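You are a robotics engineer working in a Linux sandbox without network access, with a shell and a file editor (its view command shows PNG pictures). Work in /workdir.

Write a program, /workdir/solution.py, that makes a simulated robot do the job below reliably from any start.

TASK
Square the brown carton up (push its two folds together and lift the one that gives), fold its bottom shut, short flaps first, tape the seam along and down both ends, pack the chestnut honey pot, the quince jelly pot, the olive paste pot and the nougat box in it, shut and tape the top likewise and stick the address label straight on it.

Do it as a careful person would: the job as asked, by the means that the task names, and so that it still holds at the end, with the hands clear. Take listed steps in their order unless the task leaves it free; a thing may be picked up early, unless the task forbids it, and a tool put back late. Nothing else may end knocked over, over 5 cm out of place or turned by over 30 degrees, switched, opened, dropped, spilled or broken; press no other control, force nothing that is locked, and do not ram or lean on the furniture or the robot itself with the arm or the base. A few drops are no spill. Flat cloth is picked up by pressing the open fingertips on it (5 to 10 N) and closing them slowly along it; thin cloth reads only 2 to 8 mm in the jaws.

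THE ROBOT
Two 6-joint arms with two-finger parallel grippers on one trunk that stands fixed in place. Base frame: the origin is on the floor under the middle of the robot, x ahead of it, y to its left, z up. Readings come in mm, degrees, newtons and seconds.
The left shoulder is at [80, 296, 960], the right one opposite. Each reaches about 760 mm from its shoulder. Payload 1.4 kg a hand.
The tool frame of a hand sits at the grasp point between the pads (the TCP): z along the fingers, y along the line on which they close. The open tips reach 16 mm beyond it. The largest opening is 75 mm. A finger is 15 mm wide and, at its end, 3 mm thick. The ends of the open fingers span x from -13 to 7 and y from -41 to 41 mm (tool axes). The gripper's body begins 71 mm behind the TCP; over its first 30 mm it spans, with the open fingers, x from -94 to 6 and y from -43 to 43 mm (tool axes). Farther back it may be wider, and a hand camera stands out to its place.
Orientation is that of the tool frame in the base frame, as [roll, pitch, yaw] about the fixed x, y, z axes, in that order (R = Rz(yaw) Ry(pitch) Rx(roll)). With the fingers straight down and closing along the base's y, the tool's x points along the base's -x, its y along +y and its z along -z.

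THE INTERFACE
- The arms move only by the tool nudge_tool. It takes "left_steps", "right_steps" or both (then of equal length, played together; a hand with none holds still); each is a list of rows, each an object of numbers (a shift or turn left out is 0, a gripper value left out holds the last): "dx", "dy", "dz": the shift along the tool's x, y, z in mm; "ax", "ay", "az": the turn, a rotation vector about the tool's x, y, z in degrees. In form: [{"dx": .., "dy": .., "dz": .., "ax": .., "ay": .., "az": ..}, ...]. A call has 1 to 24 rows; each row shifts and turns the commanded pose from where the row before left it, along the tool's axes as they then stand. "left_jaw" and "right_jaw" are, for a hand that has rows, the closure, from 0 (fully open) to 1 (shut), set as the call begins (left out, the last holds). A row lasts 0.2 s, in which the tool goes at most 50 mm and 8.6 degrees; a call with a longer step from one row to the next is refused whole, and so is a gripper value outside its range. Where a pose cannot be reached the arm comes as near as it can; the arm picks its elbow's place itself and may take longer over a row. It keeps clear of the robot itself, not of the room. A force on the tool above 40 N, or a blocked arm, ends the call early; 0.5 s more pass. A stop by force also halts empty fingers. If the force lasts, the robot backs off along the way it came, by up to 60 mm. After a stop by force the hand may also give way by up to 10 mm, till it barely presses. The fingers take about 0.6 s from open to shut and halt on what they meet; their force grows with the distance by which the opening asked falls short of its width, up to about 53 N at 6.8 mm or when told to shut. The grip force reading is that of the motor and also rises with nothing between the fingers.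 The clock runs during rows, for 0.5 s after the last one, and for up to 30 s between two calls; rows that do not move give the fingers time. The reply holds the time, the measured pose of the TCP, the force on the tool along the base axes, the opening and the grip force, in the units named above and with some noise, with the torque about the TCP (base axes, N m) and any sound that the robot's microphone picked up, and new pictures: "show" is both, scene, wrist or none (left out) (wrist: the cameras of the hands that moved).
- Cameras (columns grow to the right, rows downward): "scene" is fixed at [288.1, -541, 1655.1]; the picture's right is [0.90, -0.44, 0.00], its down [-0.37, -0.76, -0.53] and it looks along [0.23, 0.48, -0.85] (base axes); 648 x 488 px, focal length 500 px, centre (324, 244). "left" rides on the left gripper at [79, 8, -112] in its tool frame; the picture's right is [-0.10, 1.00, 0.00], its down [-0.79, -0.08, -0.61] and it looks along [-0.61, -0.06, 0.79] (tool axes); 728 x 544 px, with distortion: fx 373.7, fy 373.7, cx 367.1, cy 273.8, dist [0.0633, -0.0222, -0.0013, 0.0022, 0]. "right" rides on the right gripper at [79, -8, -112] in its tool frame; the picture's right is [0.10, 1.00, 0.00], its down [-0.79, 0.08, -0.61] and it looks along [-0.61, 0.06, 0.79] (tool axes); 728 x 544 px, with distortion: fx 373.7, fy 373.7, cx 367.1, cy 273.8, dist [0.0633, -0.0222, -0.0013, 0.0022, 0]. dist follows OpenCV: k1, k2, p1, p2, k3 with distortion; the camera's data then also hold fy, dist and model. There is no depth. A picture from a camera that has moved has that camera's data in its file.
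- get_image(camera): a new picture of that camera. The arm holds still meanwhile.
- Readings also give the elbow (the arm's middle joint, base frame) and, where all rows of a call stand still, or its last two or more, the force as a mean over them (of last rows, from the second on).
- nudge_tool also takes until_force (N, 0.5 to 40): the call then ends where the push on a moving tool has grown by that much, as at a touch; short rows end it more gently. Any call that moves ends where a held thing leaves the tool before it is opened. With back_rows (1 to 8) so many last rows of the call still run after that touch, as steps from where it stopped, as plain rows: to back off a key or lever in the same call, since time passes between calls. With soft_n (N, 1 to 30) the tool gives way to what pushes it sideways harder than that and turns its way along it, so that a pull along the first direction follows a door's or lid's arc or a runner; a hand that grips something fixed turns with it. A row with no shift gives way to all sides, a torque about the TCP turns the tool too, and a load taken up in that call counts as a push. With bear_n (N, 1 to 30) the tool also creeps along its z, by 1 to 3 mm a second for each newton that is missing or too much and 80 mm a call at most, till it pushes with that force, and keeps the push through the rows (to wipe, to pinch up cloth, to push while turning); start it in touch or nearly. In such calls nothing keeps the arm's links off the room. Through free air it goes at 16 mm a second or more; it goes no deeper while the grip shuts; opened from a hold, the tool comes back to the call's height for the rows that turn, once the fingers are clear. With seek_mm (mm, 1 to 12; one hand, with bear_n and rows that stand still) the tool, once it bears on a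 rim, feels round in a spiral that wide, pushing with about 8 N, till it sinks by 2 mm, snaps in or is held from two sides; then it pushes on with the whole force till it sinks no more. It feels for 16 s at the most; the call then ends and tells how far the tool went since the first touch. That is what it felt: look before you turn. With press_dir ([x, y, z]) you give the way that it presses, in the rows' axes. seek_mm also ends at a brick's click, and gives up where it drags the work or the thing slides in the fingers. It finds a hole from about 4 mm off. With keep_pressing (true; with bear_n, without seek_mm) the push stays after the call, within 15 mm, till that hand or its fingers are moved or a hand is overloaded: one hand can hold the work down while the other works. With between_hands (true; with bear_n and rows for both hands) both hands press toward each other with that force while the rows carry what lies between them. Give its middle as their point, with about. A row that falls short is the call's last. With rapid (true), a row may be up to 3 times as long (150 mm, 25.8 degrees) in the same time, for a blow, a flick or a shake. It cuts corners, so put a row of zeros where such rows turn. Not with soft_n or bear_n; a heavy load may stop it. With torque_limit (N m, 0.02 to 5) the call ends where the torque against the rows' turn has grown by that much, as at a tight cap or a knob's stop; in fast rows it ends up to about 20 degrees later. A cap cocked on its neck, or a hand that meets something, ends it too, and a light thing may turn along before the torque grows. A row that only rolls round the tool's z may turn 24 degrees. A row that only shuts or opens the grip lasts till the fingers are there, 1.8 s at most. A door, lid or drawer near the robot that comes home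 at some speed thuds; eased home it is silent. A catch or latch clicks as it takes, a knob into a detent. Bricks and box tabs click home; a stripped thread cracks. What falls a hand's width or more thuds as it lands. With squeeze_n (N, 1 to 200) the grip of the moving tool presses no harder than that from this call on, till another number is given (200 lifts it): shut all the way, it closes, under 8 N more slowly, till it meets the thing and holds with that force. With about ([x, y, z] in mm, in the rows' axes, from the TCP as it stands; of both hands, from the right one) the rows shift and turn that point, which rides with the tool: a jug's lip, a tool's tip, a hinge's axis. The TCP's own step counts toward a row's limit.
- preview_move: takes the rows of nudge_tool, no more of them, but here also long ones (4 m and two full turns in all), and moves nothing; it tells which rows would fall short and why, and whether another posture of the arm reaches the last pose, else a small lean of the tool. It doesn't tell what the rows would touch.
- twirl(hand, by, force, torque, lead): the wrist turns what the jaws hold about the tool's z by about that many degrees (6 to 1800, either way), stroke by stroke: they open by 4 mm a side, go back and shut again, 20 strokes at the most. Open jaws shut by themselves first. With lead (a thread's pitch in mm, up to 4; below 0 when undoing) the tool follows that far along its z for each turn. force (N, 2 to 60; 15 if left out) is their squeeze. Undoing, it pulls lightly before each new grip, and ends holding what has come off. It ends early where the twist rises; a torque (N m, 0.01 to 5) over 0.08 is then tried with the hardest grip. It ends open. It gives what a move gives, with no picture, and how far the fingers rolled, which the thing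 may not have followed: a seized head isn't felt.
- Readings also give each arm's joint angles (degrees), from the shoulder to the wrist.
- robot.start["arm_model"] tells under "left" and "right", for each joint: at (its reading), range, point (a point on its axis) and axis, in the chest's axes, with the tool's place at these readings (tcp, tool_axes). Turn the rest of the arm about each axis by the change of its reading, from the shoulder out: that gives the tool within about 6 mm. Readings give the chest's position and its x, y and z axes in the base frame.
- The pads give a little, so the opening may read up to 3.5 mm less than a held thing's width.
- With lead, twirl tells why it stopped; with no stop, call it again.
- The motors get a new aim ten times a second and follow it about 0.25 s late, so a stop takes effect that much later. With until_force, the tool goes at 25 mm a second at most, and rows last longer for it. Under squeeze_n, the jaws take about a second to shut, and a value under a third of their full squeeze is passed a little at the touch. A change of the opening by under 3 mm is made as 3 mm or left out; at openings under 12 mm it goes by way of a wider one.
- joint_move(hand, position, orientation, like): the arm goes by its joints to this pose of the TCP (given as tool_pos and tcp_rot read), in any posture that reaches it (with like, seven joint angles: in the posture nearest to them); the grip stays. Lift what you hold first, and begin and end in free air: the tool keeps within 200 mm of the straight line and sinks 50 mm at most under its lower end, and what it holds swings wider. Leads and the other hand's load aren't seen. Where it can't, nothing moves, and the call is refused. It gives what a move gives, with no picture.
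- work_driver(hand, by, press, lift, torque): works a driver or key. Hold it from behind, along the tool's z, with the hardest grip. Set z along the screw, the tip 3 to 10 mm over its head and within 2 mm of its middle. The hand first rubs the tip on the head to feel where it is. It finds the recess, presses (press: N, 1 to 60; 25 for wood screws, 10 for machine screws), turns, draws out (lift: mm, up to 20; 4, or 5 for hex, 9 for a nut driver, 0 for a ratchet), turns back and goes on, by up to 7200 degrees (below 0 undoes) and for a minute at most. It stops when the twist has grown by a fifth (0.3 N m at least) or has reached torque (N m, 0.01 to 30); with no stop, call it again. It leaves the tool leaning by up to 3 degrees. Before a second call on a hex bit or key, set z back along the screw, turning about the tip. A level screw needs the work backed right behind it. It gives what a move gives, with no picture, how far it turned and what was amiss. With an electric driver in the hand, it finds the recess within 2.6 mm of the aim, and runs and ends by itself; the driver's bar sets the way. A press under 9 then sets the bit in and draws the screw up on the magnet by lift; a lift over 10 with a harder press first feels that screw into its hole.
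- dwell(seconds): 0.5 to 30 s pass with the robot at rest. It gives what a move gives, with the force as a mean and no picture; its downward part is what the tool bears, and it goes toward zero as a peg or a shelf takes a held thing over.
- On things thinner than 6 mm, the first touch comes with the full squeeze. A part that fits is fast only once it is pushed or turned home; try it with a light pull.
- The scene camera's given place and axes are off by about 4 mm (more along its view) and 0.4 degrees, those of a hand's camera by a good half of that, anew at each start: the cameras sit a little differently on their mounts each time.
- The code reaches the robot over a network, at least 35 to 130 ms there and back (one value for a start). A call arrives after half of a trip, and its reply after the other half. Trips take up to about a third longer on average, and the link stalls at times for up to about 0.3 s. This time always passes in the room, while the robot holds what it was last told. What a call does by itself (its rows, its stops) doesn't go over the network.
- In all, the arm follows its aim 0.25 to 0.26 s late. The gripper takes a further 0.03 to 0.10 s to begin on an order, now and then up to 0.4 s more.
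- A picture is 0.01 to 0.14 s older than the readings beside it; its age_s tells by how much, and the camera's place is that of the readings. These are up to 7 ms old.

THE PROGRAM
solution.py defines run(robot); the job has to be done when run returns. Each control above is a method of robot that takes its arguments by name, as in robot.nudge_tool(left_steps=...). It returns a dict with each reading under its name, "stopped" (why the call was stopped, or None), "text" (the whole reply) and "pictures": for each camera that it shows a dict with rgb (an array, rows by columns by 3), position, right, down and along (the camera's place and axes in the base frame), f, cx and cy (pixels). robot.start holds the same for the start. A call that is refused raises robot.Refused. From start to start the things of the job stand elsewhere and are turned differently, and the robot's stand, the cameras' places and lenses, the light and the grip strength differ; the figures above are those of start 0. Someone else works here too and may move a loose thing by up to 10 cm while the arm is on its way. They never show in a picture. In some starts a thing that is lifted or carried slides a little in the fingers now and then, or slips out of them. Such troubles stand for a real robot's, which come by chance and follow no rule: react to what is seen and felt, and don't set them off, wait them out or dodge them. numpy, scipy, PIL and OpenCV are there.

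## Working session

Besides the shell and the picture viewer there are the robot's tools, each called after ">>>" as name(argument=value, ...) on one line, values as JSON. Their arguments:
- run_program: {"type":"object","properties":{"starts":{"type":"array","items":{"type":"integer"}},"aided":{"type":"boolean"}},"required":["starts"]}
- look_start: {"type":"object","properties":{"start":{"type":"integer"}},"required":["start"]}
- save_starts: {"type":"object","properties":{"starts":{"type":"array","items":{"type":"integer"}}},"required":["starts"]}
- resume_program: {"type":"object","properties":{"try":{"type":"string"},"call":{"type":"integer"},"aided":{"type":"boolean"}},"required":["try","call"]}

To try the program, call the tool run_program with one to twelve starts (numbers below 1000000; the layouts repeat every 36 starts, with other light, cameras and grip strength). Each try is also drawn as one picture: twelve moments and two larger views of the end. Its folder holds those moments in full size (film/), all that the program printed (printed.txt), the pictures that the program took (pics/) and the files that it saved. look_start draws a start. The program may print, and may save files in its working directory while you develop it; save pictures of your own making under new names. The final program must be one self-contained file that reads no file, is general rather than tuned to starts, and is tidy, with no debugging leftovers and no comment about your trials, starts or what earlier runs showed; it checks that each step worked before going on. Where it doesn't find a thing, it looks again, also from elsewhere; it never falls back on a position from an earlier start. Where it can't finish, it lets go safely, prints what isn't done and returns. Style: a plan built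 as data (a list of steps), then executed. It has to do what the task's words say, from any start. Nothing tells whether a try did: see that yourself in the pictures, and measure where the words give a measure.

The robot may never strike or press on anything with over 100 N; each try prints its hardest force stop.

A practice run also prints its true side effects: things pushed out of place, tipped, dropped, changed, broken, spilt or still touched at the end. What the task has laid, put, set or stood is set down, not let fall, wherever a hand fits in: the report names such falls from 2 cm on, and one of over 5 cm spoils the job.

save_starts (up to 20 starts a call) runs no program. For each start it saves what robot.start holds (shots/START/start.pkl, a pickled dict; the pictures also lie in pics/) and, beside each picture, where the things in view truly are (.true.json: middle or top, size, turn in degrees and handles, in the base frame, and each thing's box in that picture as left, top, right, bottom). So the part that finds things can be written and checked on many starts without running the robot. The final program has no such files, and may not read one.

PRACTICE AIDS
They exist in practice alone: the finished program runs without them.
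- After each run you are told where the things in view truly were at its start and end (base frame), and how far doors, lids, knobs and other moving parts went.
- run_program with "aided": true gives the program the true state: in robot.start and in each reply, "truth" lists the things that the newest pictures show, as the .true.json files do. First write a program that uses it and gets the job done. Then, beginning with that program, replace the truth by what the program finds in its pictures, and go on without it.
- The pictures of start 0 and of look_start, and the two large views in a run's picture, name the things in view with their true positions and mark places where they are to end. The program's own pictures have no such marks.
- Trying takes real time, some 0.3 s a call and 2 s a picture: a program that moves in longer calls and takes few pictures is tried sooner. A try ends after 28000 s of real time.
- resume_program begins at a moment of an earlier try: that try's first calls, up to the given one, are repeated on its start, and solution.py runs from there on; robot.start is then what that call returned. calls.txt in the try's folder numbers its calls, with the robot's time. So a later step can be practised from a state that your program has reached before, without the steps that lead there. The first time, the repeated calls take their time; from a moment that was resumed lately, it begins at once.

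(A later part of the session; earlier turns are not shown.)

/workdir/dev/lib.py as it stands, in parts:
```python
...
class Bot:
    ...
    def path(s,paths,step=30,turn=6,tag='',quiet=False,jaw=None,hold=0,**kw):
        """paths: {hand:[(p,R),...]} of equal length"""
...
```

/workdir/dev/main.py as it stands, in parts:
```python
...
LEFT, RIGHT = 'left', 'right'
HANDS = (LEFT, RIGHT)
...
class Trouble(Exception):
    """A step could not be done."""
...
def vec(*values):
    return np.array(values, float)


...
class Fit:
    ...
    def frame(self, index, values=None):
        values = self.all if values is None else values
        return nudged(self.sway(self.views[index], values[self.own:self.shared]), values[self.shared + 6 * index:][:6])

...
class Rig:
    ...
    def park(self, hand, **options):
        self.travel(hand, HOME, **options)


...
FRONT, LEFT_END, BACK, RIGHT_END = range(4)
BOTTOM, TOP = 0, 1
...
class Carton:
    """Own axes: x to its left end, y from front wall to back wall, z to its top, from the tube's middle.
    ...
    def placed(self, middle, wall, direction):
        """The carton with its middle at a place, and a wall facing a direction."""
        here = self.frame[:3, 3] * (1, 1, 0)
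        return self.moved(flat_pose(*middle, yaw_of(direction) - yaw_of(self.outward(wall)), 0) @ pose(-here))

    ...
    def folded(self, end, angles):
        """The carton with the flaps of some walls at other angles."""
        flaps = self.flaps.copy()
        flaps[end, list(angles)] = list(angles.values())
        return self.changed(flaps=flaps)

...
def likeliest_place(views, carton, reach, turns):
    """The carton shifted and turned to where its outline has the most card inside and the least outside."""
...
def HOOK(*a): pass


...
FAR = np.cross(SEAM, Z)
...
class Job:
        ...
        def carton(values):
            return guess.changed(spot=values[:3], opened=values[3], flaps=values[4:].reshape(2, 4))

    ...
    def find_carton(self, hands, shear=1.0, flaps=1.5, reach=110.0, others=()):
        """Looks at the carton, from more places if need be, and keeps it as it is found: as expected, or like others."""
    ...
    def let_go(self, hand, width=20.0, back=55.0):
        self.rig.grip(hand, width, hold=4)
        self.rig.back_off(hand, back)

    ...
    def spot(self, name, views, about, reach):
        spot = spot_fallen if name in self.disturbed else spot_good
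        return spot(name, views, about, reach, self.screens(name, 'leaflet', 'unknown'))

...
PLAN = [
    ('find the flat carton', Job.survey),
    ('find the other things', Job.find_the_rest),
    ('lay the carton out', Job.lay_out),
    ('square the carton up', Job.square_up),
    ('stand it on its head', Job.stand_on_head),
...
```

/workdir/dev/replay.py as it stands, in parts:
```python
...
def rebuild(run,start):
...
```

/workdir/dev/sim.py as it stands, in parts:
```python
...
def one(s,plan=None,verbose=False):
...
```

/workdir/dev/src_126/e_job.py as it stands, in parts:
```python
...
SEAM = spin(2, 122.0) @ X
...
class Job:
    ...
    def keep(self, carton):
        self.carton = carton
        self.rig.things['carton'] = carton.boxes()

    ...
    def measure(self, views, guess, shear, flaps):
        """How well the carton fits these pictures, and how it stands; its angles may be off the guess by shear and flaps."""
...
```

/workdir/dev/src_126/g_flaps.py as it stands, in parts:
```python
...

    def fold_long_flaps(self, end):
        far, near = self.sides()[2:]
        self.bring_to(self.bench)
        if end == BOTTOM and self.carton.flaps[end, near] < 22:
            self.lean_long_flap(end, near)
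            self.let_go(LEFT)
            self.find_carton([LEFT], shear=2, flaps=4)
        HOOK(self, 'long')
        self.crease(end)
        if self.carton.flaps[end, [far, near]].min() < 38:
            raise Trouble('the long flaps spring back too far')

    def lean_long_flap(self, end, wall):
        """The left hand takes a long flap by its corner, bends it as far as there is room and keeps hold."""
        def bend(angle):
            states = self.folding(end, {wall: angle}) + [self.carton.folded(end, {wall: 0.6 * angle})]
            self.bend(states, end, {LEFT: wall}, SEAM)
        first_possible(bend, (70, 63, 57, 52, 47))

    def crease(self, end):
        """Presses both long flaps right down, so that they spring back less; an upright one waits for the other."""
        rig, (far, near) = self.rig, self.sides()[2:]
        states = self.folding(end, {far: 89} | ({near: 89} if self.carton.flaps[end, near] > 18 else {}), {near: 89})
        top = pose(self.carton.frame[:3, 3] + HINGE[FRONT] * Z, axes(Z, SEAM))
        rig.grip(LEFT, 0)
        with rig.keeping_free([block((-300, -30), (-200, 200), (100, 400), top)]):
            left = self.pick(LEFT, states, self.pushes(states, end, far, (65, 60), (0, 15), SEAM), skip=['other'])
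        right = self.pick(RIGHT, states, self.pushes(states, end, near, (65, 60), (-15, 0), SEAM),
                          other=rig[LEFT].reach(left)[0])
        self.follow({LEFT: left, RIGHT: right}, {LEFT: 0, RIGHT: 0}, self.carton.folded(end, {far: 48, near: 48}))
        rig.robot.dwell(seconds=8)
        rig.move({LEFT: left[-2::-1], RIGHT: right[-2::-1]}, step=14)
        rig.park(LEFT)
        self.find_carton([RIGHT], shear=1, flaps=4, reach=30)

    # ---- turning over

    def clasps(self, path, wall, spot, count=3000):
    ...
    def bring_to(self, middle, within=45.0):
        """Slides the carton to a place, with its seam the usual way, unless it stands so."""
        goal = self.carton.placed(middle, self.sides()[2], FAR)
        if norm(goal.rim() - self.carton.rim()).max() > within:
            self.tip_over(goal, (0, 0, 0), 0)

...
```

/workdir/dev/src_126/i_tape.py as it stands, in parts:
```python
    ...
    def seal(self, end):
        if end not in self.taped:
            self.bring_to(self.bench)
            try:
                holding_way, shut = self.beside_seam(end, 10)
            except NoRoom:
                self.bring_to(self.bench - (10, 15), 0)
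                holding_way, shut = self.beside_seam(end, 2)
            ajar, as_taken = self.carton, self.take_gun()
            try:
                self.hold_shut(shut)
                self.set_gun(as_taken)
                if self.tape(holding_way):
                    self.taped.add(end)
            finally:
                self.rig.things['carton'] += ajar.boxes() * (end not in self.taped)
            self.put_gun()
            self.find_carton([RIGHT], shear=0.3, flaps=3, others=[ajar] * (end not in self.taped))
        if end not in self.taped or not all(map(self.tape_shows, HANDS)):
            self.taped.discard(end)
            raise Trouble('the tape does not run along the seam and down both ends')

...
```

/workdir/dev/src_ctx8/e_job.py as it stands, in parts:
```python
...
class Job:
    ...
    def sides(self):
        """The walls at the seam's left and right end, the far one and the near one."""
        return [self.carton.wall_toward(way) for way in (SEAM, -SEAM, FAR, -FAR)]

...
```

```bash
cd /workdir; cat src/d_carton.py | head -220; cat runs/126_start412/printed.txt | head -40; ls runs/126_start412/pics | awk -F_ '$1>700 && $1<850' | tr '\n' ' '
```

```text
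# ---------------------------------------------------------------- the carton

LENGTH, WIDTH, CARD, FLAP = 220.0, 160.0, 3.5, 81.0
HINGE = (50.5, 47.0, 50.5, 47.0)
FRONT, LEFT_END, BACK, RIGHT_END = range(4)
BOTTOM, TOP = 0, 1
FLAT, KEPT = 2.0, 0.55


class Carton:
    """Own axes: x to its left end, y from front wall to back wall, z to its top, from the tube's middle.

    spot: x, y and yaw on the table. Lying on its front wall, its top points the way of the yaw, and from
    there it is tipped about its long axis: by 90 it stands on its head, by -90 upright. opened is the
    angle between front wall and left end. flaps[BOTTOM or TOP][wall] is 90 when shut.
    """

    def __init__(self, spot, opened=FLAT, tipped=0.0, flaps=np.zeros((2, 4)), lift=0.0):
        self.spot, self.opened, self.tipped, self.lift = np.array(spot, float), opened, tipped, lift
        self.flaps = np.array(flaps, float)
        end = HINGE[FRONT] + (FLAP if sin(tipped) > 0 else CARD / 2)
        height = abs(cos(tipped)) * (CARD + sin(opened) * WIDTH / 2) + abs(sin(tipped)) * end
        self.frame = (flat_pose(*spot, TABLE + height + lift) @ pose(rotation=spin(1, tipped) @ axes(X, Y))
                      @ pose(-cos(opened) * WIDTH / 2 * X))
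        self.ahead, self.left = spin(2, spot[2]).T[:2]
        self.upper_end = TOP if tipped < 0 else BOTTOM

    def changed(self, **changes):
        return Carton(**{key: getattr(self, key) for key in ('spot', 'opened', 'tipped', 'flaps', 'lift')} | changes)

    def moved(self, move):
        return self.changed(spot=np.r_[place(move, np.r_[self.spot[:2], 0])[:2], self.spot[2] + yaw_of(move[:3, 0])])

    def placed(self, middle, wall, direction):
        """The carton with its middle at a place, and a wall facing a direction."""
        here = self.frame[:3, 3] * (1, 1, 0)
        return self.moved(flat_pose(*middle, yaw_of(direction) - yaw_of(self.outward(wall)), 0) @ pose(-here))

    def opened_to(self, angle, keep):
        """The carton at another angle, with one wall left where it is."""
        was, spot = self.boxes()[keep].frame, self.spot.copy()
        spot[2] += wrap(yaw_of(was[:3, 0]) - yaw_of(self.changed(opened=angle).boxes()[keep].frame[:3, 0]))
        spot[:2] += (was - self.changed(opened=angle, spot=spot).boxes()[keep].frame)[:2, 3]
        return self.changed(opened=angle, spot=spot)

    def folded(self, end, angles):
        """The carton with the flaps of some walls at other angles."""
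        flaps = self.flaps.copy()
        flaps[end, list(angles)] = list(angles.values())
        return self.changed(flaps=flaps)

    def let_go_at(self, state):
        """How the carton comes to rest if it is taken to a state and let go there."""
        return state.changed(flaps=self.flaps + KEPT * (state.flaps - self.flaps), lift=0, tipped=90 * round(state.tipped / 90))

    def on_flap(self, end, wall, out, along=0.0):
        """A point on a flap's outer face, so far out from its hinge and along it from the middle; and the normal."""
        frame, outer = self.flap(end, wall).frame, -1 if end == TOP else 1
        return place(frame, [along, outer * CARD / 2, out - FLAP / 2]), outer * frame[:3, 1]

    def outward(self, wall):
        folds = self.folds()
        return self.frame[:3, :3] @ unit(np.cross(folds[(wall + 1) % 4] - folds[wall], Z))

    def wall_toward(self, direction, walls=(LEFT_END, RIGHT_END)):
        return max(walls, key=lambda wall: self.outward(wall) @ direction)

    def folds(self):
        side = vec(-cos(self.opened), sin(self.opened), 0) * WIDTH
        front = np.array([-X, X]) * LENGTH / 2
        return np.vstack([front, front[::-1] + side]) - side / 2

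    def boxes(self):
        """Four walls, four bottom flaps, four top flaps."""
        folds, walls, flaps = self.folds(), [], ([], [])
        for k in range(4):
            a, b = folds[k], folds[(k + 1) % 4]
            along = unit(b - a)
            out = np.cross(along, Z)
            middle = (a + b) / 2 + out * CARD / 2
            walls.append(Box(self.frame @ pose(middle, axes(Z, along)), (norm(b - a), CARD, 2 * HINGE[k])))
            for end, up in ((BOTTOM, -Z), (TOP, Z)):
                reach = up * cos(self.flaps[end, k]) - out * sin(self.flaps[end, k])
                frame = pose(middle + up * HINGE[k] + reach * FLAP / 2, axes(reach, along))
                flaps[end].append(Box(self.frame @ frame, (norm(b - a) - 6, CARD, FLAP)))
        return walls + flaps[BOTTOM] + flaps[TOP]

    def balls(self, frame):
        """Balls along the tube's edges and across its walls, in the axes of a frame."""
        folds = self.folds()
        ring = np.vstack([np.linspace(a, b, 4, endpoint=False) for a, b in zip(folds, np.roll(folds, -1, 0))])
        ends = HINGE[FRONT] - 6 + FLAP * cos(self.flaps.min(1))
        middles = np.vstack([ring + z * Z for z in np.linspace(-ends[BOTTOM], ends[TOP], 5)])
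        return np.c_[place(inverse(frame) @ self.frame, middles), np.full(len(middles), 14)]

    def rim(self):
        """Points a little inside the edges of walls and flaps."""
        return np.vstack([place(box.frame, [(x, 0, z) for x in (-1, 0, 1) for z in (-1, 1)] * (box.half - 4))
                          for box in self.boxes()])

    def flap(self, end, wall):
        return self.boxes()[4 + 4 * end + wall]

    def parts(self):
        return [box.corners() for box in self.boxes()]


def likeliest_place(views, carton, reach, turns):
    """The carton shifted and turned to where its outline has the most card inside and the least outside."""
    (shifts, far), middle, best = table_moves(0 * Z, reach, 10), carton.frame[:3, 3], (-np.inf, carton)
    for angle in turns:
        turned = carton.moved(pose(middle, spin(2, angle)) @ pose(-middle))
        parts, shown, seen = turned.parts(), 0.0, 10.0
        for view in views:
            a, b, share, _, normals = rim_samples(view, view.frame, parts, 0 * view.hidden, 24)
            rim = np.vstack(parts)[a] * (1 - share) + np.vstack(parts)[b] * share + shifts[:, None, :3, 3]
            inside, outside = (rim + out * normals @ view.frame[:3, :2].T for out in (-10, 10))
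            both = view.sees(inside) & view.sees(outside)
            shown += ((view.sample('taped card', inside) - view.sample('taped card', outside)) * both).sum(1)
            seen += both.sum(1)
        score = shown / seen - (far + 2 * abs(angle)) / 2500
        if score.max() > best[0]:
            best = score.max(), turned.moved(shifts[score.argmax()])
    return best[1]


def swing_flaps(carton, end, walls, fit):
    """The carton with these flaps swung to where it covers the most card and the least else in a fit's pictures."""
    gains = [(view.like('taped card') - view.like('table') - view.like('white')) * (hidden['taped card'] == 0)
             * (norm(view.frame[:3, 3] - carton.frame[:3, 3]) / view.focal[0]) ** 2
             for view, hidden in zip(fit.views, fit.hidden)]
    frames = [fit.frame(index) for index in range(len(gains))]
    for wall in walls:
        index, was = 4 + 4 * end + wall, carton.flaps[end, wall]
        angles = np.r_[was, np.arange(-42, 90, 6)]
        score, parts = -25 * np.abs(angles - was), carton.parts()
        flaps = [carton.folded(end, {wall: angle}).parts()[index] for angle in angles]
        for view, frame, gain in zip(fit.views, frames, gains):
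            open_gain = gain * (view.outline(parts[:index] + parts[index + 1:], frame) == 0)
            score += [open_gain[view.outline([flap], frame) > 0].sum() for flap in flaps]
        carton = carton.folded(end, {wall: angles[score.argmax()]})
    return carton


def unevenness(views, carton):
    """How unevenly its long walls are lit. Lying or standing, its outline is much the same, but an open end is no wall."""
    misses, grid = [[0.1] * 10], [(x, 0, z) for x in range(-90, 91, 12) for z in range(-24, 25, 12)]
    for view, wall in product(views, (FRONT, BACK)):
        points = np.vstack([place(box.frame, grid) for box in (carton.boxes()[wall], carton.flap(TOP, wall))])
        points = points[view.sees(points) & (unit(view.frame[:3, 3] - points) @ carton.outward(wall) > 0.25)]
        if len(points) > 10:
            level = view.at(view.colours[..., 1:].sum(-1), view.project(points))
            misses.append(np.minimum(np.abs(level - np.median(level)), 0.5))
    return np.concatenate(misses).mean()


def table_map(views, colour, z, cell=6.0):
    """A plan of the table: above 0 where the colour shows at height z, below 0 where bare table does."""
    xs, ys = np.arange(100, 900, cell), np.arange(-800, 550, cell)
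    grid = np.stack([*np.meshgrid(xs, ys, indexing='ij'), np.full((len(xs), len(ys)), z)], -1)
    score = sum(view.sample(colour, grid) - view.sample('table', grid) for view in views)
    return grid, (score / np.maximum(sum(view.sees(grid).astype(int) for view in views), 1)).astype(np.float32)


def best_rectangle(grid, score, size, rim, yaws):
    """x, y, yaw and score of the rectangle that is fullest inside and emptiest around."""
    cell = grid[1, 0, 0] - grid[0, 0, 0]
    steps = np.arange(-(count := int((norm(size) / 2 + rim) / cell) + 1), count + 1) * cell
    offsets, best = np.stack(np.meshgrid(steps, steps, indexing='ij'), -1), (0, 0, 0, -np.inf)
    for yaw in yaws:
        out = (np.abs(offsets @ spin(2, yaw)[:2, :2]) - np.asarray(size) / 2).max(-1)
        inside, around = out < 0, (out > 0) & (out < rim)
        fits = cv2.filter2D(score, -1, (inside / inside.sum() - 0.6 * around / around.sum()).astype(np.float32),
                            borderType=cv2.BORDER_CONSTANT)
        where = np.unravel_index(fits.argmax(), fits.shape)
        if fits[where] > best[3]:
            best = (*grid[where][:2], yaw, fits[where])
    return best


def flat_shape(values):
    return {'card': Carton(values).parts()}


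def spot_flat_carton(views):
    """A first guess at where the flat carton lies; None if it does not show."""
    x, y, yaw, score = best_rectangle(*table_map(views, 'card', TABLE + 9), (262, 380), 30, range(-90, 90, 3))
    return vec(x - 80 * sin(yaw), y + 80 * cos(yaw), yaw) if score > 0.5 else None


def half_turned(spot):
    return np.r_[place(flat_pose(*spot), [0, -WIDTH, 0])[:2], wrap(spot[2] + 180)]


def right_way_round(spot, views):
    """The flat carton's outline is the same both ways round; the slots between its flaps are not."""
    frame, darkness = flat_pose(*spot, TABLE + 11), []
    for slot in (-50, -110):
        points = place(frame, [[[s * x, slot + y, 0] for s in (-1, 1) for x in range(62, 124, 6)]
                               for y in range(-16, 17, 2)])
        depth = 0.0
        for view in views:
            seen = view.sees(points).all(0)
            if seen.sum() > 3:
                level = view.at(view.colours[..., 2], view.project(points))[:, seen].mean(1)
                depth += (np.median(level) - level.min()) * seen.sum()
        darkness.append(depth)
    return spot if darkness[0] >= darkness[1] else half_turned(spot)
Stopped: the tape does not take. Not done: tape its top; stick the label on; see that the label is on; lay the gun back; take the hands clear
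701_scene.json 701_scene.png 703_right.json 703_right.png 715_scene.json 715_scene.png 717_left.json 717_left.png 733_scene.json 733_scene.png 735_left.json 735_left.png 758_scene.json 758_scene.png 760_right.json 760_right.png 762_right.json 762_right.png 780_scene.json 780_scene.png 782_right.json 782_right.png 783_scene.json 783_scene.png 785_right.json 785_right.png 787_right.json 787_right.png 794_right.json 794_right.png 803_right.json 803_right.png 838_scene.json 838_scene.png 840_left.json 840_left.png 842_right.json 842_right.png 845_scene.json 845_scene.png 847_right.json 847_right.png 
```

```bash
cd /workdir/dev; grep -n "def attempt" -A42 ../src/e_job.py | cut -d- -f2-; cat > /tmp/t412.py <<'E'
import sys; sys.path.insert(0,'/workdir/dev')
from replay import *
job,view=rebuild(126,412); rig=job.rig
import re
c=Carton((0,0,0),90,-90).folded(BOTTOM,dict.fromkeys(range(4),90)).placed(vec(380,-55),1,SEAM); job.keep(c)
l,r,far,near=job.sides()
A=[view(758),view(760,0),view(762,0)]; B=[view(838),view(840,0),view(842,0)]
for name,vs in (('s+r',A[:2]),('s+rr',A),('s+l+r',B)):
  for n in (48,3):
    g=c.folded(TOP,{l:86,r:86,far:48,near:n})
    q,s=job.measure(vs,likeliest_place(vs,g,70,range(-20,21,5)),1,4)
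    print(name,n,round(q,2),s.frame[:2,3].round(),s.flaps[TOP,[far,near]].round())
E
time OPENBLAS_NUM_THREADS=1 python /tmp/t412.py
```

```text
64:    def attempt(self, step, *arguments):
        """Does a step; where it goes wrong, lets go, sees how the carton has been left and begins anew."""
        self.rig.leeway = 0.0
        for count in range(1, ATTEMPTS + 1):
            self.troubled = count > 1
            try:
                if self.troubled and self.carton and max(state.opened for state in [self.carton, *self.passing]) > FLAT:
                    self.find_carton(HANDS, 4, 8, others=[*map(self.carton.let_go_at, self.passing[::-2])])
                    self.clear_hands()
                self.passing = []
                return step(self, *arguments)
            except Exception as trouble:
                print('RETRY', trouble if isinstance(trouble, Trouble) else 'BUG' + __import__('traceback').format_exc())
                self.rig.leeway = min(self.rig.leeway + 3.5 * isinstance(trouble, NoRoom), 10.5)
                self.stand_back()
                if count == ATTEMPTS:
                    raise Trouble(str(trouble)) from trouble

    def stand_back(self):
        """Sets down what the hands carry, lets go and takes them out of the way."""
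        for hand in (RIGHT, LEFT, RIGHT):
            for action in (self.put_back, self.release, self.rig.park):
                with suppress(Exception):
                    action(hand)

    def put_back(self, hand):
        rig, arm = self.rig, self.rig[hand]
        if arm.carried == 'gun' and arm.width > 1.2:
            self.put_gun()
        elif arm.carried and arm.width > 1.2:
            rig.travel(hand, shifted(arm.taken_at, 70 * Z), step=25, twist=6)
            rig.move({hand: arm.taken_at}, step=6)
        arm.carry()

    def release(self, hand):
        arm = self.rig[hand]
        if not arm.carried and arm.push[2] < -0.99 * norm(arm.push) and self.carton.tipped:
            self.rig.shift(hand, 85 * Z)
        for back in (45, 35):
            if not arm.carried and (arm.taken_at is not None or self.rig.clearance(hand, arm.q) < 5):
                self.let_go(hand, min(arm.width + 12, 75), back)

    # ---- finding things
cal 0.9475197699496765 [386.8 -78.8   0.3]
s+r 48 0.81 [477. -90.] [49. 12.]
s+r 3 0.21 [455. -92.] [46.  3.]
s+rr 48 0.44 [464. -62.] [48. 84.]
s+rr 3 0.44 [464. -64.] [ 49. -36.]
s+l+r 48 0.8 [ 418. -126.] [50.  3.]
s+l+r 3 0.8 [ 418. -126.] [50.  3.]
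real	0m5.347s
user	0m5.170s
sys	0m0.216s
```

```bash
cd /workdir/dev; cat > /tmp/t412.py <<'E'
import sys; sys.path.insert(0,'/workdir/dev')
from replay import *
job,view=rebuild(126,412); rig=job.rig
c=Carton((0,0,0),90,-90).folded(BOTTOM,dict.fromkeys(range(4),90)).placed(vec(440,-110),1,SEAM); job.keep(c)
l,r,far,near=job.sides()
for name,vs,f in (('before',[view(733),view(735,30)],35),('after',[view(758),view(760,0)],48),('after2',[view(758),view(760,0),view(762,0)],48),('brought',[view(780),view(782,0)],48)):
  for n in (48,3):
    g=c.folded(TOP,{l:86,r:86,far:f,near:n})
    q,s=job.measure(vs,likeliest_place(vs,g,70,range(-20,21,5)),1,4)
    print(name,n,round(q,2),s.frame[:2,3].round(),s.spot[2].round(),s.flaps[TOP,[far,near]].round())
print(FAR,SEAM,HANDS)
E
time OPENBLAS_NUM_THREADS=1 python /tmp/t412.py; sed -n 736,760p ../runs/126_start412/calls.txt | cut -c1-200; grep -n "def first_possible" -A14 ../src/*.py | cut -d- -f3-; cat sim.py | tail -30
```

```text
cal 0.9475197699496765 [386.8 -78.8   0.3]
before 48 0.77 [ 418. -125.] 32.0 [31.  1.]
before 3 0.78 [ 418. -125.] 32.0 [31.  1.]
after 48 0.82 [479. -89.] 29.0 [48. 10.]
after 3 0.8 [480. -90.] 29.0 [48.  8.]
after2 48 0.83 [480. -90.] 29.0 [48. 10.]
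after2 3 0.82 [480. -90.] 29.0 [48.  8.]
brought 48 0.81 [ 417. -125.] 30.0 [48. 10.]
brought 3 0.81 [ 418. -124.] 30.0 [48.  9.]
[ 0.8  0.5 -0. ] [-0.5  0.8  0. ] ('left', 'right')
736 1403.1 s get_image
737 1404.8 s get_image
738 1407.5 s nudge_tool
739 1407.6 s get_image
740 1410.5 s nudge_tool
741 1410.7 s get_image
742 1417.4 s nudge_tool
743 1418.6 s nudge_tool
744 1419.8 s nudge_tool
745 1421.1 s nudge_tool
746 1422.3 s nudge_tool
747 1424.6 s nudge_tool
748 1424.7 s get_image
749 1426.6 s nudge_tool
750 1430.6 s nudge_tool
751 1431.9 s nudge_tool
752 1433.9 s nudge_tool
753 1436.7 s nudge_tool
754 1438.1 s nudge_tool
755 1443.5 s nudge_tool
756 1446.3 s nudge_tool
757 1446.4 s get_image
758 1447.7 s nudge_tool
759 1451.5 s nudge_tool
760 1452.7 s nudge_tool
../src/e_job.py:47:def first_possible(action, choices):
    for choice in choices[:-1]:
        try:
            return action(choice)
        except NoRoom:
            pass
    return action(choices[-1])


class Job:
    def __init__(self, robot):
        self.rig = Rig(robot)
        self.carton = self.gun = self.gun_home = self.gun_rest = self.gun_laying = self.label = None
        self.front = self.side = self.bench = self.packing = None
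        self.gun_hold, self.views, self.disturbed = GUN_HOLD, [], set()
    main.spot_flat_carton=lambda v:fake.job.carton.spot
    main.table_edge=lambda v,o,*a:-fake.world['front'] if o[0] else fake.world['side']
    if os.path.exists('/workdir/dev/simx.py'): exec(open('/workdir/dev/simx.py').read(),dict(globals(),fake=fake))
def make(s):
    RNG[0]=np.random.default_rng(s)
    fake=Fake(pickle.load(open(f'/workdir/shots/{s%36}/start.pkl','rb'))); fake.world=WORLDS[s%36]; patch(fake); job=fake.job=Job(fake); rig=job.rig; rig.random=np.random.default_rng(s)
    fake.T={h:rig[h].aim for h in HANDS}; fake.w={h:75 for h in HANDS}
    rig.things['unknown']=[block((170,1000),(-800,600),(TABLE,TABLE+85)),block((640,1000),(-600,200),(TABLE,1050))]
    for h in HANDS: rig[h].calibrate(rig.random.normal(0,1,17)*ARM_SPREAD*.7); rig.park(h)
    job.keep(Carton(fake.world['spot'])); job.views=[Blank()]; return job
def one(s,plan=None,verbose=False):
    out=io.StringIO(); t=time.time(); msg='ok'
    with contextlib.redirect_stdout(sys.stdout if verbose else out):
        job=make(s); marks=[]
        for name,f,*a in (plan or PLAN[1:int(os.environ.get("UNTIL",99))]):
            print('>>',name,job.rig.robot.n,round(time.time()-t,1))
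            try: job.attempt(f,*a)
            except Trouble as e:
                msg=f'{name}: {e} @'+'/'.join(x.name for x in traceback.extract_tb(e.__traceback__)[1:-1]); break
    open(f'/tmp/sim_{s}.txt','w').write(out.getvalue()); rb=job.rig.robot; st=''
    for l in out.getvalue().split('\n'):
        if l.startswith('>>'): st=[k for k,p in enumerate(PLAN) if p[0] in l][0]
        if l.startswith('RETRY'): msg+=f' |{st}:'+l[6:].replace('the ','').replace(' hand has no room at','').replace('  ',' ')
    return f"{s} {msg} [{rb.n}c {rb.rows}r {rb.pics}p {time.time()-t:.0f}s aside{out.getvalue().count('aside')} b{job.bench.astype(int)} p{job.packing.astype(int)}]"
if __name__=='__main__':
    S=[int(a) for a in sys.argv[1:]] or range(36)
    if len(S)==1: print(one(S[0],verbose=True))
    else:
        with mp.Pool(2) as p:
            for r in p.imap(one,S): print(r,flush=True)
real	0m5.671s
user	0m5.618s
sys	0m0.152s
```

```bash
cd /workdir; python - <<'E'
p='src/g_flaps.py'; s=open(p).read()
a=s.index("    def fold_long_flaps"); b=s.index("    def lean_long_flap")
s=s[:a]+'''    def fold_long_flaps(self, end):
        """A carton may slide away from a push on an upright flap, above all when empty; that flap is then leaned first."""
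        far, near = self.sides()[2:]
        self.bring_to(self.bench)
        if self.carton.flaps[end, near] < 22 and (end == BOTTOM or self.troubled):
            self.lean_long_flap(end, near)
            self.let_go(LEFT)
            self.find_carton([LEFT], shear=2, flaps=4)
        HOOK(self, 'long')
        self.crease(end)
        for looking, idle in ((LEFT, RIGHT), (RIGHT, LEFT)):
            self.rig.park(idle)
            self.find_carton([looking], shear=1, flaps=4, reach=80)
            if self.carton.flaps[end, [far, near]].min() < 36:
                raise Trouble('the long flaps spring back too far')

'''+s[b:]
old='''        rig.park(LEFT)
        self.find_carton([RIGHT], shear=1, flaps=4, reach=30)

    # ---- turning'''
assert old in s
s=s.replace(old,'''
    # ---- turning''')
open(p,'w').write(s)
p='src/i_tape.py'; s=open(p).read()
old='''        if end not in self.taped:
            self.bring_to(self.bench)
'''
assert s.count(old)==1
s=s.replace(old,'''        if end not in self.taped:
            if self.carton.flaps[end, [FRONT, BACK]].min() < 30:
                self.fold_long_flaps(end)
            self.bring_to(self.bench)
''')
open(p,'w').write(s)
E
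python dev/build.py; cd dev; cat > /tmp/simtop.py <<'E'
import sys; sys.path.insert(0,'/workdir/dev')
from sim import *
def jump(job):
    c=Carton((0,0,0),90,-90).folded(BOTTOM,dict.fromkeys(range(4),90)).placed(job.bench,1,SEAM); job.keep(c)
    l,r,far,near=job.sides(); job.keep(c.folded(TOP,{l:86,r:86,far:48,near:6})); job.taped.add(BOTTOM)
    for n in GOODS: job.rig.things.pop(n,None)
    for h in HANDS: job.rig.park(h)
def forced(job):
    job.troubled=True; job.fold_long_flaps(TOP)
def go(s): return one(s,[PLAN[1],('turn it upright',lambda j:(setattr(j,'bench',j.bench if j.bench is not None else vec(418,-125)),setattr(j,'packing',j.bench),jump(j))),('fold the long top flaps over them',forced)])
with mp.Pool(2) as p:
    for r in p.imap(go,[16,5,14,18,20,21]): print(r,flush=True)
E
OPENBLAS_NUM_THREADS=1 timeout 70 python /tmp/simtop.py
```

```text
16 ok [44c 341r 13p 2s aside0 b[ 420 -120] p[ 420 -120]]
5 ok [43c 333r 13p 2s aside0 b[ 420 -120] p[ 420 -120]]
14 ok [44c 370r 13p 2s aside0 b[ 420 -120] p[ 420 -120]]
18 ok [43c 312r 13p 2s aside0 b[ 420 -120] p[ 420 -120]]
20 ok [43c 317r 13p 2s aside0 b[ 420 -120] p[ 420 -120]]
21 ok [43c 324r 13p 2s aside0 b[ 420 -120] p[ 420 -120]]
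```

```bash
cd /workdir/dev; OPENBLAS_NUM_THREADS=1 timeout 100 python sim.py 5 14; cd ..; python dev/final.py; cp solution.py dev/solution_127.py; rm -rf dev/src_127; cp -r src dev/src_127; diff dev/solution_126.py solution.py; python -c "import solution"; rm -rf runs/129_start415
```

```text
5 ok [698c 4925r 98p 39s aside1 b[ 420 -120] p[380 -55]]
14 ok [695c 5013r 98p 34s aside2 b[ 420 -120] p[380 -55]]
unused attr lift
2856 lines; longest 130 ; over 130: 0
2147a2148
>         """A carton may slide away from a push on an upright flap, above all when empty; that flap is then leaned first."""
2150c2151
<         if end == BOTTOM and self.carton.flaps[end, near] < 22:
---
>         if self.carton.flaps[end, near] < 22 and (end == BOTTOM or self.troubled):
2155,2156c2156,2160
<         if self.carton.flaps[end, [far, near]].min() < 38:
<             raise Trouble('the long flaps spring back too far')
---
>         for looking, idle in ((LEFT, RIGHT), (RIGHT, LEFT)):
>             self.rig.park(idle)
>             self.find_carton([looking], shear=1, flaps=4, reach=80)
>             if self.carton.flaps[end, [far, near]].min() < 36:
>                 raise Trouble('the long flaps spring back too far')
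2178,2179d2181
<         rig.park(LEFT)
<         self.find_carton([RIGHT], shear=1, flaps=4, reach=30)
2704a2707,2708
>             if self.carton.flaps[end, [FRONT, BACK]].min() < 30:
>                 self.fold_long_flaps(end)
```

>>> run_program(starts=[412,414,416,417,418,421])

```text
start 412: the program ran to its end; ended at 1648 s after 878 calls; force stops 0; side effects: none; picture: runs/128_start412/film.png
truly, at the start (base frame, mm): brown carton middle [395.0, -80.0, 722.0], turned -90.0 degrees; chestnut honey pot middle [267.0, 96.0, 753.0], turned -60.0 degrees; brown carton inside top [350.0, -80.0, 803.0], turned -90.0 degrees; quince jelly pot middle [233.0, 205.0, 753.0], turned 171.0 degrees; olive paste pot middle [434.0, 72.0, 753.0], turned 92.0 degrees; nougat box middle [309.0, 282.0, 755.0], turned -22.0 degrees; address label middle [510.0, 140.0, 795.0], turned -90.0 degrees; brown carton left bottom flap middle [308.0, -50.0, 728.0], turned to 0.0 degrees (shut 90.0, open 0.0); brown carton front bottom flap middle [304.0, -80.0, 722.0], turned to 0.0 degrees (shut 90.0, open 0.0); brown carton left wall middle [395.0, -50.0, 728.0], turned to 2.0 degrees (shut 90.0, open 0.0); brown carton back bottom flap middle [304.0, -240.0, 731.0], turned to 0.0 degrees (shut 90.0, open 0.0); label feeder middle [536.0, 140.0, 757.0], turned -90.0 degrees; brown carton right bottom flap middle [308.0, -270.0, 725.0], turned to -0.0 degrees (shut 90.0, open 0.0); brown carton back wall middle [395.0, -240.0, 731.0], turned to 178.0 degrees (shut 90.0, open 0.0); brown carton left top flap middle [482.0, -50.0, 728.0], turned to 0.0 degrees (shut 90.0, open 0.0); brown carton front top flap middle [486.0, -80.0, 722.0], turned to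 0.0 degrees (shut 90.0, open 0.0)
truly, at the end (base frame, mm): brown carton middle [353.0, -171.0, 772.0], turned 122.0 degrees; address label middle [397.0, -142.0, 825.0], turned -147.0 degrees; red tape gun middle [414.0, -468.0, 749.0], turned 11.0 degrees; brown carton front top flap middle [388.0, -150.0, 823.0], turned to 90.2 degrees (shut 90.0, open 0.0); brown carton left top flap middle [460.0, -189.0, 819.0], turned to 89.9 degrees (shut 90.0, open 0.0); brown carton left wall middle [481.0, -223.0, 772.0], turned to 89.7 degrees (shut 90.0, open 0.0); brown carton back top flap middle [458.0, -106.0, 823.0], turned to 90.1 degrees (shut 90.0, open 0.0); brown carton right top flap middle [386.0, -67.0, 819.0], turned to 89.9 degrees (shut 90.0, open 0.0); brown carton front bottom flap middle [388.0, -150.0, 722.0], turned to 90.0 degrees (shut 90.0, open 0.0); brown carton back wall middle [492.0, -85.0, 772.0], turned to 90.3 degrees (shut 90.0, open 0.0)
truly, parts that move: brown carton left bottom flap turns from 90 (shut) to 0 (open) degrees: 0 at the start, 0 to 99 on the way, 89.7 at the end; brown carton front bottom flap turns from 90 (shut) to 0 (open) degrees: 0 at the start, -2.9 to 90.3 on the way, 90 at the end; brown carton left wall turns from 90 (shut) to 0 (open) degrees: 2 at the start, 2 to 131.5 on the way, 89.7 at the end; brown carton back bottom flap turns from 90 (shut) to 0 (open) degrees: 0 at the start, -51.9 to 90.3 on the way, 90 at the end; brown carton right bottom flap turns from 90 (shut) to 0 (open) degrees: -0 at the start, -5.1 to 99.3 on the way, 89.7 at the end; brown carton back wall turns from 90 (shut) to 0 (open) degrees: 178 at the start, 48.5 to 178 on the way, 90.3 at the end; brown carton left top flap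 turns from 90 (shut) to 0 (open) degrees: 0 at the start, -28.1 to 96.8 on the way, 89.9 at the end; brown carton front top flap turns from 90 (shut) to 0 (open) degrees: 0 at the start, -0.7 to 90.3 on the way, 90.2 at the end
The carton is packed, taped and labelled.

start 414: the program ran to its end; ended at 1789 s after 938 calls; force stops 0; side effects: none; picture: runs/128_start414/film.png
truly, at the start (base frame, mm): brown carton middle [395.0, -80.0, 722.0], turned -90.0 degrees; chestnut honey pot middle [276.0, 85.0, 753.0], turned 25.0 degrees; brown carton inside top [350.0, -80.0, 803.0], turned -90.0 degrees; quince jelly pot middle [301.0, 277.0, 753.0], turned -145.0 degrees; olive paste pot middle [395.0, 105.0, 753.0], turned -80.0 degrees; nougat box middle [421.0, 172.0, 755.0], turned 173.0 degrees; address label middle [510.0, 140.0, 795.0], turned -90.0 degrees; brown carton left bottom flap middle [308.0, -50.0, 728.0], turned to 0.0 degrees (shut 90.0, open 0.0); brown carton front bottom flap middle [304.0, -80.0, 722.0], turned to 0.0 degrees (shut 90.0, open 0.0); label feeder middle [536.0, 140.0, 757.0], turned -90.0 degrees; brown carton left wall middle [395.0, -50.0, 728.0], turned to 2.0 degrees (shut 90.0, open 0.0); brown carton back bottom flap middle [304.0, -240.0, 731.0], turned to 0.0 degrees (shut 90.0, open 0.0); brown carton right bottom flap middle [307.0, -270.0, 725.0], turned to -0.0 degrees (shut 90.0, open 0.0); brown carton back wall middle [395.0, -240.0, 731.0], turned to 178.0 degrees (shut 90.0, open 0.0); brown carton left top flap middle [482.0, -50.0, 728.0], turned to 0.0 degrees (shut 90.0, open 0.0); brown carton right wall middle [395.0, -270.0, 725.0], turned to 2.0 degrees (shut 90.0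, open 0.0)
truly, at the end (base frame, mm): brown carton middle [353.0, -162.0, 772.0], turned 122.0 degrees; address label middle [397.0, -136.0, 825.0], turned -147.0 degrees; red tape gun middle [419.0, -462.0, 749.0], turned 11.0 degrees; brown carton front top flap middle [388.0, -141.0, 823.0], turned to 90.2 degrees (shut 90.0, open 0.0); brown carton left top flap middle [460.0, -179.0, 819.0], turned to 89.9 degrees (shut 90.0, open 0.0); brown carton left wall middle [482.0, -214.0, 772.0], turned to 89.6 degrees (shut 90.0, open 0.0); brown carton back top flap middle [457.0, -97.0, 823.0], turned to 90.2 degrees (shut 90.0, open 0.0); brown carton front bottom flap middle [388.0, -141.0, 722.0], turned to 90.0 degrees (shut 90.0, open 0.0); brown carton right top flap middle [385.0, -58.0, 819.0], turned to 89.9 degrees (shut 90.0, open 0.0); brown carton right wall middle [364.0, -24.0, 772.0], turned to 89.6 degrees (shut 90.0, open 0.0)
truly, parts that move: brown carton left bottom flap turns from 90 (shut) to 0 (open) degrees: 0 at the start, -0.6 to 97.5 on the way, 89.7 at the end; brown carton front bottom flap turns from 90 (shut) to 0 (open) degrees: 0 at the start, -1.2 to 90.3 on the way, 90 at the end; brown carton left wall turns from 90 (shut) to 0 (open) degrees: 2 at the start, 2 to 132.8 on the way, 89.6 at the end; brown carton back bottom flap turns from 90 (shut) to 0 (open) degrees: 0 at the start, -62.1 to 90.3 on the way, 90 at the end; brown carton right bottom flap turns from 90 (shut) to 0 (open) degrees: -0 at the start, -18.3 to 97.6 on the way, 89.7 at the end; brown carton back wall turns from 90 (shut) to 0 (open) degrees: 178 at the start, 47.2 to 178 on the way, 90.4 at the end; brown carton left top flap turns from 90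 (shut) to 0 (open) degrees: 0 at the start, -28.9 to 98.2 on the way, 89.9 at the end; brown carton right wall turns from 90 (shut) to 0 (open) degrees: 2 at the start, 2 to 132.8 on the way, 89.6 at the end
The carton is packed, taped and labelled.

start 416: the program ran to its end; ended at 1733 s after 942 calls; force stops 0; side effects: none; picture: runs/128_start416/film.png
truly, at the start (base frame, mm): brown carton middle [495.0, -130.0, 722.0], turned -90.0 degrees; chestnut honey pot middle [418.0, 154.0, 753.0], turned -20.0 degrees; brown carton inside top [450.0, -130.0, 803.0], turned -90.0 degrees; quince jelly pot middle [498.0, 28.0, 753.0], turned 177.0 degrees; olive paste pot middle [523.0, 241.0, 753.0], turned 106.0 degrees; nougat box middle [395.0, 62.0, 755.0], turned 154.0 degrees; address label middle [610.0, 90.0, 795.0], turned -90.0 degrees; brown carton left bottom flap middle [408.0, -100.0, 728.0], turned to 0.0 degrees (shut 90.0, open 0.0); brown carton front bottom flap middle [404.0, -130.0, 722.0], turned to 0.0 degrees (shut 90.0, open 0.0); brown carton left wall middle [495.0, -100.0, 728.0], turned to 2.0 degrees (shut 90.0, open 0.0); brown carton back bottom flap middle [404.0, -290.0, 731.0], turned to 0.0 degrees (shut 90.0, open 0.0); label feeder middle [636.0, 90.0, 757.0], turned -90.0 degrees; brown carton right bottom flap middle [408.0, -320.0, 725.0], turned to -0.0 degrees (shut 90.0, open 0.0); brown carton back wall middle [495.0, -290.0, 731.0], turned to 178.0 degrees (shut 90.0, open 0.0); brown carton left top flap middle [582.0, -100.0, 728.0], turned to 0.0 degrees (shut 90.0, open 0.0); brown carton right wall middle [495.0, -320.0, 725.0], turned to 2.0 degrees (shut 90.0, open 0.0)
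truly, at the end (base frame, mm): brown carton middle [341.0, -215.0, 772.0], turned 115.0 degrees; address label middle [384.0, -192.0, 825.0], turned -153.0 degrees; brown carton front top flap middle [378.0, -198.0, 823.0], turned to 90.2 degrees (shut 90.0, open 0.0); brown carton left top flap middle [442.0, -243.0, 819.0], turned to 89.9 degrees (shut 90.0, open 0.0); brown carton left wall middle [461.0, -279.0, 772.0], turned to 87.6 degrees (shut 90.0, open 0.0); brown carton back top flap middle [450.0, -157.0, 823.0], turned to 90.1 degrees (shut 90.0, open 0.0); brown carton right top flap middle [385.0, -112.0, 819.0], turned to 89.9 degrees (shut 90.0, open 0.0); red tape gun middle [517.0, -511.0, 749.0], turned 11.0 degrees; brown carton back wall middle [486.0, -140.0, 772.0], turned to 92.4 degrees (shut 90.0, open 0.0)
truly, parts that move: brown carton left bottom flap turns from 90 (shut) to 0 (open) degrees: 0 at the start, -0.5 to 99.9 on the way, 89.7 at the end; brown carton front bottom flap turns from 90 (shut) to 0 (open) degrees: 0 at the start, -1.8 to 90.3 on the way, 90 at the end; brown carton left wall turns from 90 (shut) to 0 (open) degrees: 2 at the start, 2 to 133 on the way, 87.6 at the end; brown carton back bottom flap turns from 90 (shut) to 0 (open) degrees: 0 at the start, -60.2 to 90.3 on the way, 90 at the end; brown carton right bottom flap turns from 90 (shut) to 0 (open) degrees: -0 at the start, -14.9 to 99.1 on the way, 89.7 at the end; brown carton back wall turns from 90 (shut) to 0 (open) degrees: 178 at the start, 47 to 178 on the way, 92.4 at the end; brown carton left top flap turns from 90 (shut) to 0 (open) degrees: 0 at the start, -28.1 to 98.8 on the way, 89.9 at the end; brown carton right wall turns from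 90 (shut) to 0 (open) degrees: 2 at the start, 2 to 133 on the way, 87.6 at the end
The carton is packed, taped and labelled.

start 417: the program ran to its end; ended at 1734 s after 899 calls; force stops 0; side effects: none; picture: runs/128_start417/film.png
truly, at the start (base frame, mm): brown carton middle [474.0, -200.0, 722.0], turned -90.0 degrees; chestnut honey pot middle [474.0, 5.0, 753.0], turned -105.0 degrees; brown carton inside top [430.0, -200.0, 803.0], turned -90.0 degrees; quince jelly pot middle [408.0, 116.0, 753.0], turned -88.0 degrees; olive paste pot middle [479.0, 195.0, 753.0], turned 62.0 degrees; nougat box middle [374.0, 189.0, 755.0], turned 20.0 degrees; address label middle [610.0, 40.0, 795.0], turned -90.0 degrees; brown carton left bottom flap middle [387.0, -170.0, 728.0], turned to 0.0 degrees (shut 90.0, open 0.0); brown carton front bottom flap middle [383.0, -200.0, 722.0], turned to 0.0 degrees (shut 90.0, open 0.0); brown carton left wall middle [475.0, -170.0, 728.0], turned to 2.0 degrees (shut 90.0, open 0.0); brown carton back bottom flap middle [382.0, -360.0, 731.0], turned to 0.0 degrees (shut 90.0, open 0.0); brown carton left top flap middle [562.0, -171.0, 728.0], turned to 0.0 degrees (shut 90.0, open 0.0); brown carton right bottom flap middle [386.0, -390.0, 725.0], turned to -0.0 degrees (shut 90.0, open 0.0); brown carton front top flap middle [566.0, -201.0, 722.0], turned to 0.0 degrees (shut 90.0, open 0.0); brown carton back wall middle [473.0, -360.0, 731.0], turned to 178.0 degrees (shut 90.0, open 0.0); brown carton right wall middle [473.0, -391.0, 725.0], turned to 2.0 degrees (shut 90.0, open 0.0)
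truly, at the end (base frame, mm): brown carton middle [340.0, -227.0, 772.0], turned 122.0 degrees; address label middle [432.0, -162.0, 825.0], turned -146.0 degrees; brown carton front top flap middle [375.0, -205.0, 823.0], turned to 90.1 degrees (shut 90.0, open 0.0); brown carton left top flap middle [444.0, -242.0, 819.0], turned to 90.0 degrees (shut 90.0, open 0.0); brown carton left wall middle [467.0, -276.0, 772.0], turned to 87.6 degrees (shut 90.0, open 0.0); brown carton right top flap middle [372.0, -120.0, 819.0], turned to 90.0 degrees (shut 90.0, open 0.0); brown carton back top flap middle [441.0, -157.0, 823.0], turned to 90.3 degrees (shut 90.0, open 0.0); brown carton front bottom flap middle [375.0, -205.0, 722.0], turned to 90.0 degrees (shut 90.0, open 0.0); brown carton right wall middle [349.0, -86.0, 772.0], turned to 87.6 degrees (shut 90.0, open 0.0); brown carton back wall middle [476.0, -135.0, 772.0], turned to 92.4 degrees (shut 90.0, open 0.0); red tape gun middle [519.0, -564.0, 749.0], turned 11.0 degrees
truly, parts that move: brown carton left bottom flap turns from 90 (shut) to 0 (open) degrees: 0 at the start, -0.8 to 98.9 on the way, 89.7 at the end; brown carton front bottom flap turns from 90 (shut) to 0 (open) degrees: 0 at the start, -5.2 to 90.3 on the way, 90 at the end; brown carton left wall turns from 90 (shut) to 0 (open) degrees: 2 at the start, 2 to 132.3 on the way, 87.6 at the end; brown carton back bottom flap turns from 90 (shut) to 0 (open) degrees: 0 at the start, -55.8 to 90.3 on the way, 90 at the end; brown carton left top flap turns from 90 (shut) to 0 (open) degrees: 0 at the start, -27.9 to 97.6 on the way, 90 at the end; brown carton right bottom flap turns from 90 (shut) to 0 (open) degrees: -0 at the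 start, -18.6 to 99.1 on the way, 89.7 at the end; brown carton front top flap turns from 90 (shut) to 0 (open) degrees: 0 at the start, -0.2 to 90.3 on the way, 90.1 at the end; brown carton back wall turns from 90 (shut) to 0 (open) degrees: 178 at the start, 47.7 to 178 on the way, 92.4 at the end
The carton is packed, taped and labelled.

start 418: the program ran to its end; ended at 1754 s after 918 calls; force stops 0; side effects: none; picture: runs/128_start418/film.png
truly, at the start (base frame, mm): brown carton middle [471.0, -181.0, 722.0], turned -105.0 degrees; chestnut honey pot middle [499.0, 27.0, 753.0], turned -134.0 degrees; brown carton inside top [428.0, -170.0, 803.0], turned -105.0 degrees; quince jelly pot middle [413.0, 107.0, 753.0], turned -95.0 degrees; olive paste pot middle [599.0, 177.0, 753.0], turned 120.0 degrees; nougat box middle [459.0, 202.0, 755.0], turned -91.0 degrees; address label middle [667.0, 37.0, 795.0], turned -124.0 degrees; brown carton left bottom flap middle [394.0, -130.0, 728.0], turned to 0.0 degrees (shut 90.0, open 0.0); brown carton front bottom flap middle [383.0, -158.0, 722.0], turned to 0.0 degrees (shut 90.0, open 0.0); brown carton left wall middle [479.0, -152.0, 728.0], turned to 2.0 degrees (shut 90.0, open 0.0); brown carton back bottom flap middle [342.0, -313.0, 731.0], turned to 0.0 degrees (shut 90.0, open 0.0); brown carton back wall middle [430.0, -336.0, 731.0], turned to 178.0 degrees (shut 90.0, open 0.0); brown carton left top flap middle [563.0, -174.0, 728.0], turned to 0.0 degrees (shut 90.0, open 0.0); brown carton front top flap middle [559.0, -204.0, 722.0], turned to 0.0 degrees (shut 90.0, open 0.0); brown carton back top flap middle [519.0, -359.0, 731.0], turned to 0.0 degrees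 (shut 90.0, open 0.0); small sauce bottle middle [490.0, 729.0, 800.0], turned -90.0 degrees
truly, at the end (base frame, mm): brown carton middle [363.0, -165.0, 772.0], turned 122.0 degrees; address label middle [397.0, -142.0, 825.0], turned -150.0 degrees; brown carton front top flap middle [397.0, -143.0, 823.0], turned to 90.2 degrees (shut 90.0, open 0.0); brown carton left top flap middle [470.0, -181.0, 819.0], turned to 89.9 degrees (shut 90.0, open 0.0); brown carton left wall middle [492.0, -215.0, 772.0], turned to 89.9 degrees (shut 90.0, open 0.0); red tape gun middle [479.0, -557.0, 749.0], turned 9.0 degrees; brown carton right top flap middle [394.0, -60.0, 819.0], turned to 89.9 degrees (shut 90.0, open 0.0); brown carton back top flap middle [467.0, -98.0, 823.0], turned to 90.2 degrees (shut 90.0, open 0.0)
truly, parts that move: brown carton left bottom flap turns from 90 (shut) to 0 (open) degrees: 0 at the start, -0.2 to 96.3 on the way, 89.7 at the end; brown carton front bottom flap turns from 90 (shut) to 0 (open) degrees: 0 at the start, -1.8 to 90.3 on the way, 90 at the end; brown carton left wall turns from 90 (shut) to 0 (open) degrees: 2 at the start, 2 to 132.2 on the way, 89.9 at the end; brown carton back bottom flap turns from 90 (shut) to 0 (open) degrees: 0 at the start, -51.1 to 90.3 on the way, 90 at the end; brown carton back wall turns from 90 (shut) to 0 (open) degrees: 178 at the start, 47.8 to 178 on the way, 90.1 at the end; brown carton left top flap turns from 90 (shut) to 0 (open) degrees: 0 at the start, -27.7 to 98.3 on the way, 89.9 at the end; brown carton front top flap turns from 90 (shut) to 0 (open) degrees: 0 at the start, -0.3 to 90.3 on the way, 90.2 at the end; brown carton back top flap turns from 90 (shut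) to 0 (open) degrees: 0 at the start, -4.6 to 90.3 on the way, 90.2 at the end
The carton is packed, taped and labelled.

start 421: the program ran to its end; ended at 1737 s after 912 calls; force stops 0; side effects: none; picture: runs/128_start421/film.png
truly, at the start (base frame, mm): brown carton middle [359.0, -144.0, 722.0], turned -79.0 degrees; chestnut honey pot middle [252.0, 53.0, 753.0], turned 41.0 degrees; brown carton inside top [315.0, -153.0, 803.0], turned -79.0 degrees; quince jelly pot middle [253.0, 137.0, 753.0], turned 174.0 degrees; olive paste pot middle [404.0, 35.0, 753.0], turned 62.0 degrees; nougat box middle [412.0, 217.0, 755.0], turned -81.0 degrees; address label middle [513.0, 92.0, 795.0], turned -105.0 degrees; brown carton left wall middle [353.0, -114.0, 728.0], turned to 2.0 degrees (shut 90.0, open 0.0); brown carton left bottom flap middle [267.0, -132.0, 728.0], turned to 0.0 degrees (shut 90.0, open 0.0); brown carton front bottom flap middle [269.0, -162.0, 722.0], turned to 0.0 degrees (shut 90.0, open 0.0); brown carton left top flap middle [438.0, -97.0, 728.0], turned to 0.0 degrees (shut 90.0, open 0.0); brown carton front top flap middle [448.0, -126.0, 722.0], turned to 0.0 degrees (shut 90.0, open 0.0); brown carton back wall middle [390.0, -301.0, 731.0], turned to 178.0 degrees (shut 90.0, open 0.0); brown carton back bottom flap middle [301.0, -319.0, 731.0], turned to 0.0 degrees (shut 90.0, open 0.0); label feeder middle [538.0, 85.0, 757.0], turned -105.0 degrees; brown carton back top flap middle [480.0, -283.0, 731.0], turned to 0.0 degrees (shut 90.0, open 0.0)
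truly, at the end (base frame, mm): brown carton middle [348.0, -228.0, 772.0], turned 121.0 degrees; address label middle [444.0, -164.0, 825.0], turned -147.0 degrees; brown carton front top flap middle [382.0, -207.0, 823.0], turned to 90.1 degrees (shut 90.0, open 0.0); brown carton left top flap middle [453.0, -245.0, 819.0], turned to 89.9 degrees (shut 90.0, open 0.0); red tape gun middle [435.0, -483.0, 749.0], turned 24.0 degrees; brown carton left wall middle [475.0, -279.0, 772.0], turned to 88.6 degrees (shut 90.0, open 0.0); brown carton right top flap middle [380.0, -123.0, 819.0], turned to 89.9 degrees (shut 90.0, open 0.0); brown carton back top flap middle [451.0, -161.0, 823.0], turned to 90.2 degrees (shut 90.0, open 0.0); brown carton front bottom flap middle [382.0, -207.0, 722.0], turned to 90.0 degrees (shut 90.0, open 0.0); brown carton right wall middle [358.0, -88.0, 772.0], turned to 88.6 degrees (shut 90.0, open 0.0); brown carton back wall middle [485.0, -140.0, 772.0], turned to 91.4 degrees (shut 90.0, open 0.0)
truly, parts that move: brown carton left wall turns from 90 (shut) to 0 (open) degrees: 2 at the start, 2 to 129.3 on the way, 88.6 at the end; brown carton left bottom flap turns from 90 (shut) to 0 (open) degrees: 0 at the start, 0 to 98.2 on the way, 89.7 at the end; brown carton front bottom flap turns from 90 (shut) to 0 (open) degrees: 0 at the start, -2.7 to 90.3 on the way, 90 at the end; brown carton left top flap turns from 90 (shut) to 0 (open) degrees: 0 at the start, -28.1 to 96 on the way, 89.9 at the end; brown carton front top flap turns from 90 (shut) to 0 (open) degrees: 0 at the start, -0.2 to 90.3 on the way, 90.1 at the end; brown carton back wall turns from 90 (shut) to 0 (open) degrees: 178 at the start, 50.7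 to 178 on the way, 91.4 at the end; brown carton back bottom flap turns from 90 (shut) to 0 (open) degrees: 0 at the start, -60.4 to 90.3 on the way, 90 at the end; brown carton back top flap turns from 90 (shut) to 0 (open) degrees: 0 at the start, -1.4 to 90.3 on the way, 90.2 at the end
The carton is packed, taped and labelled.
```

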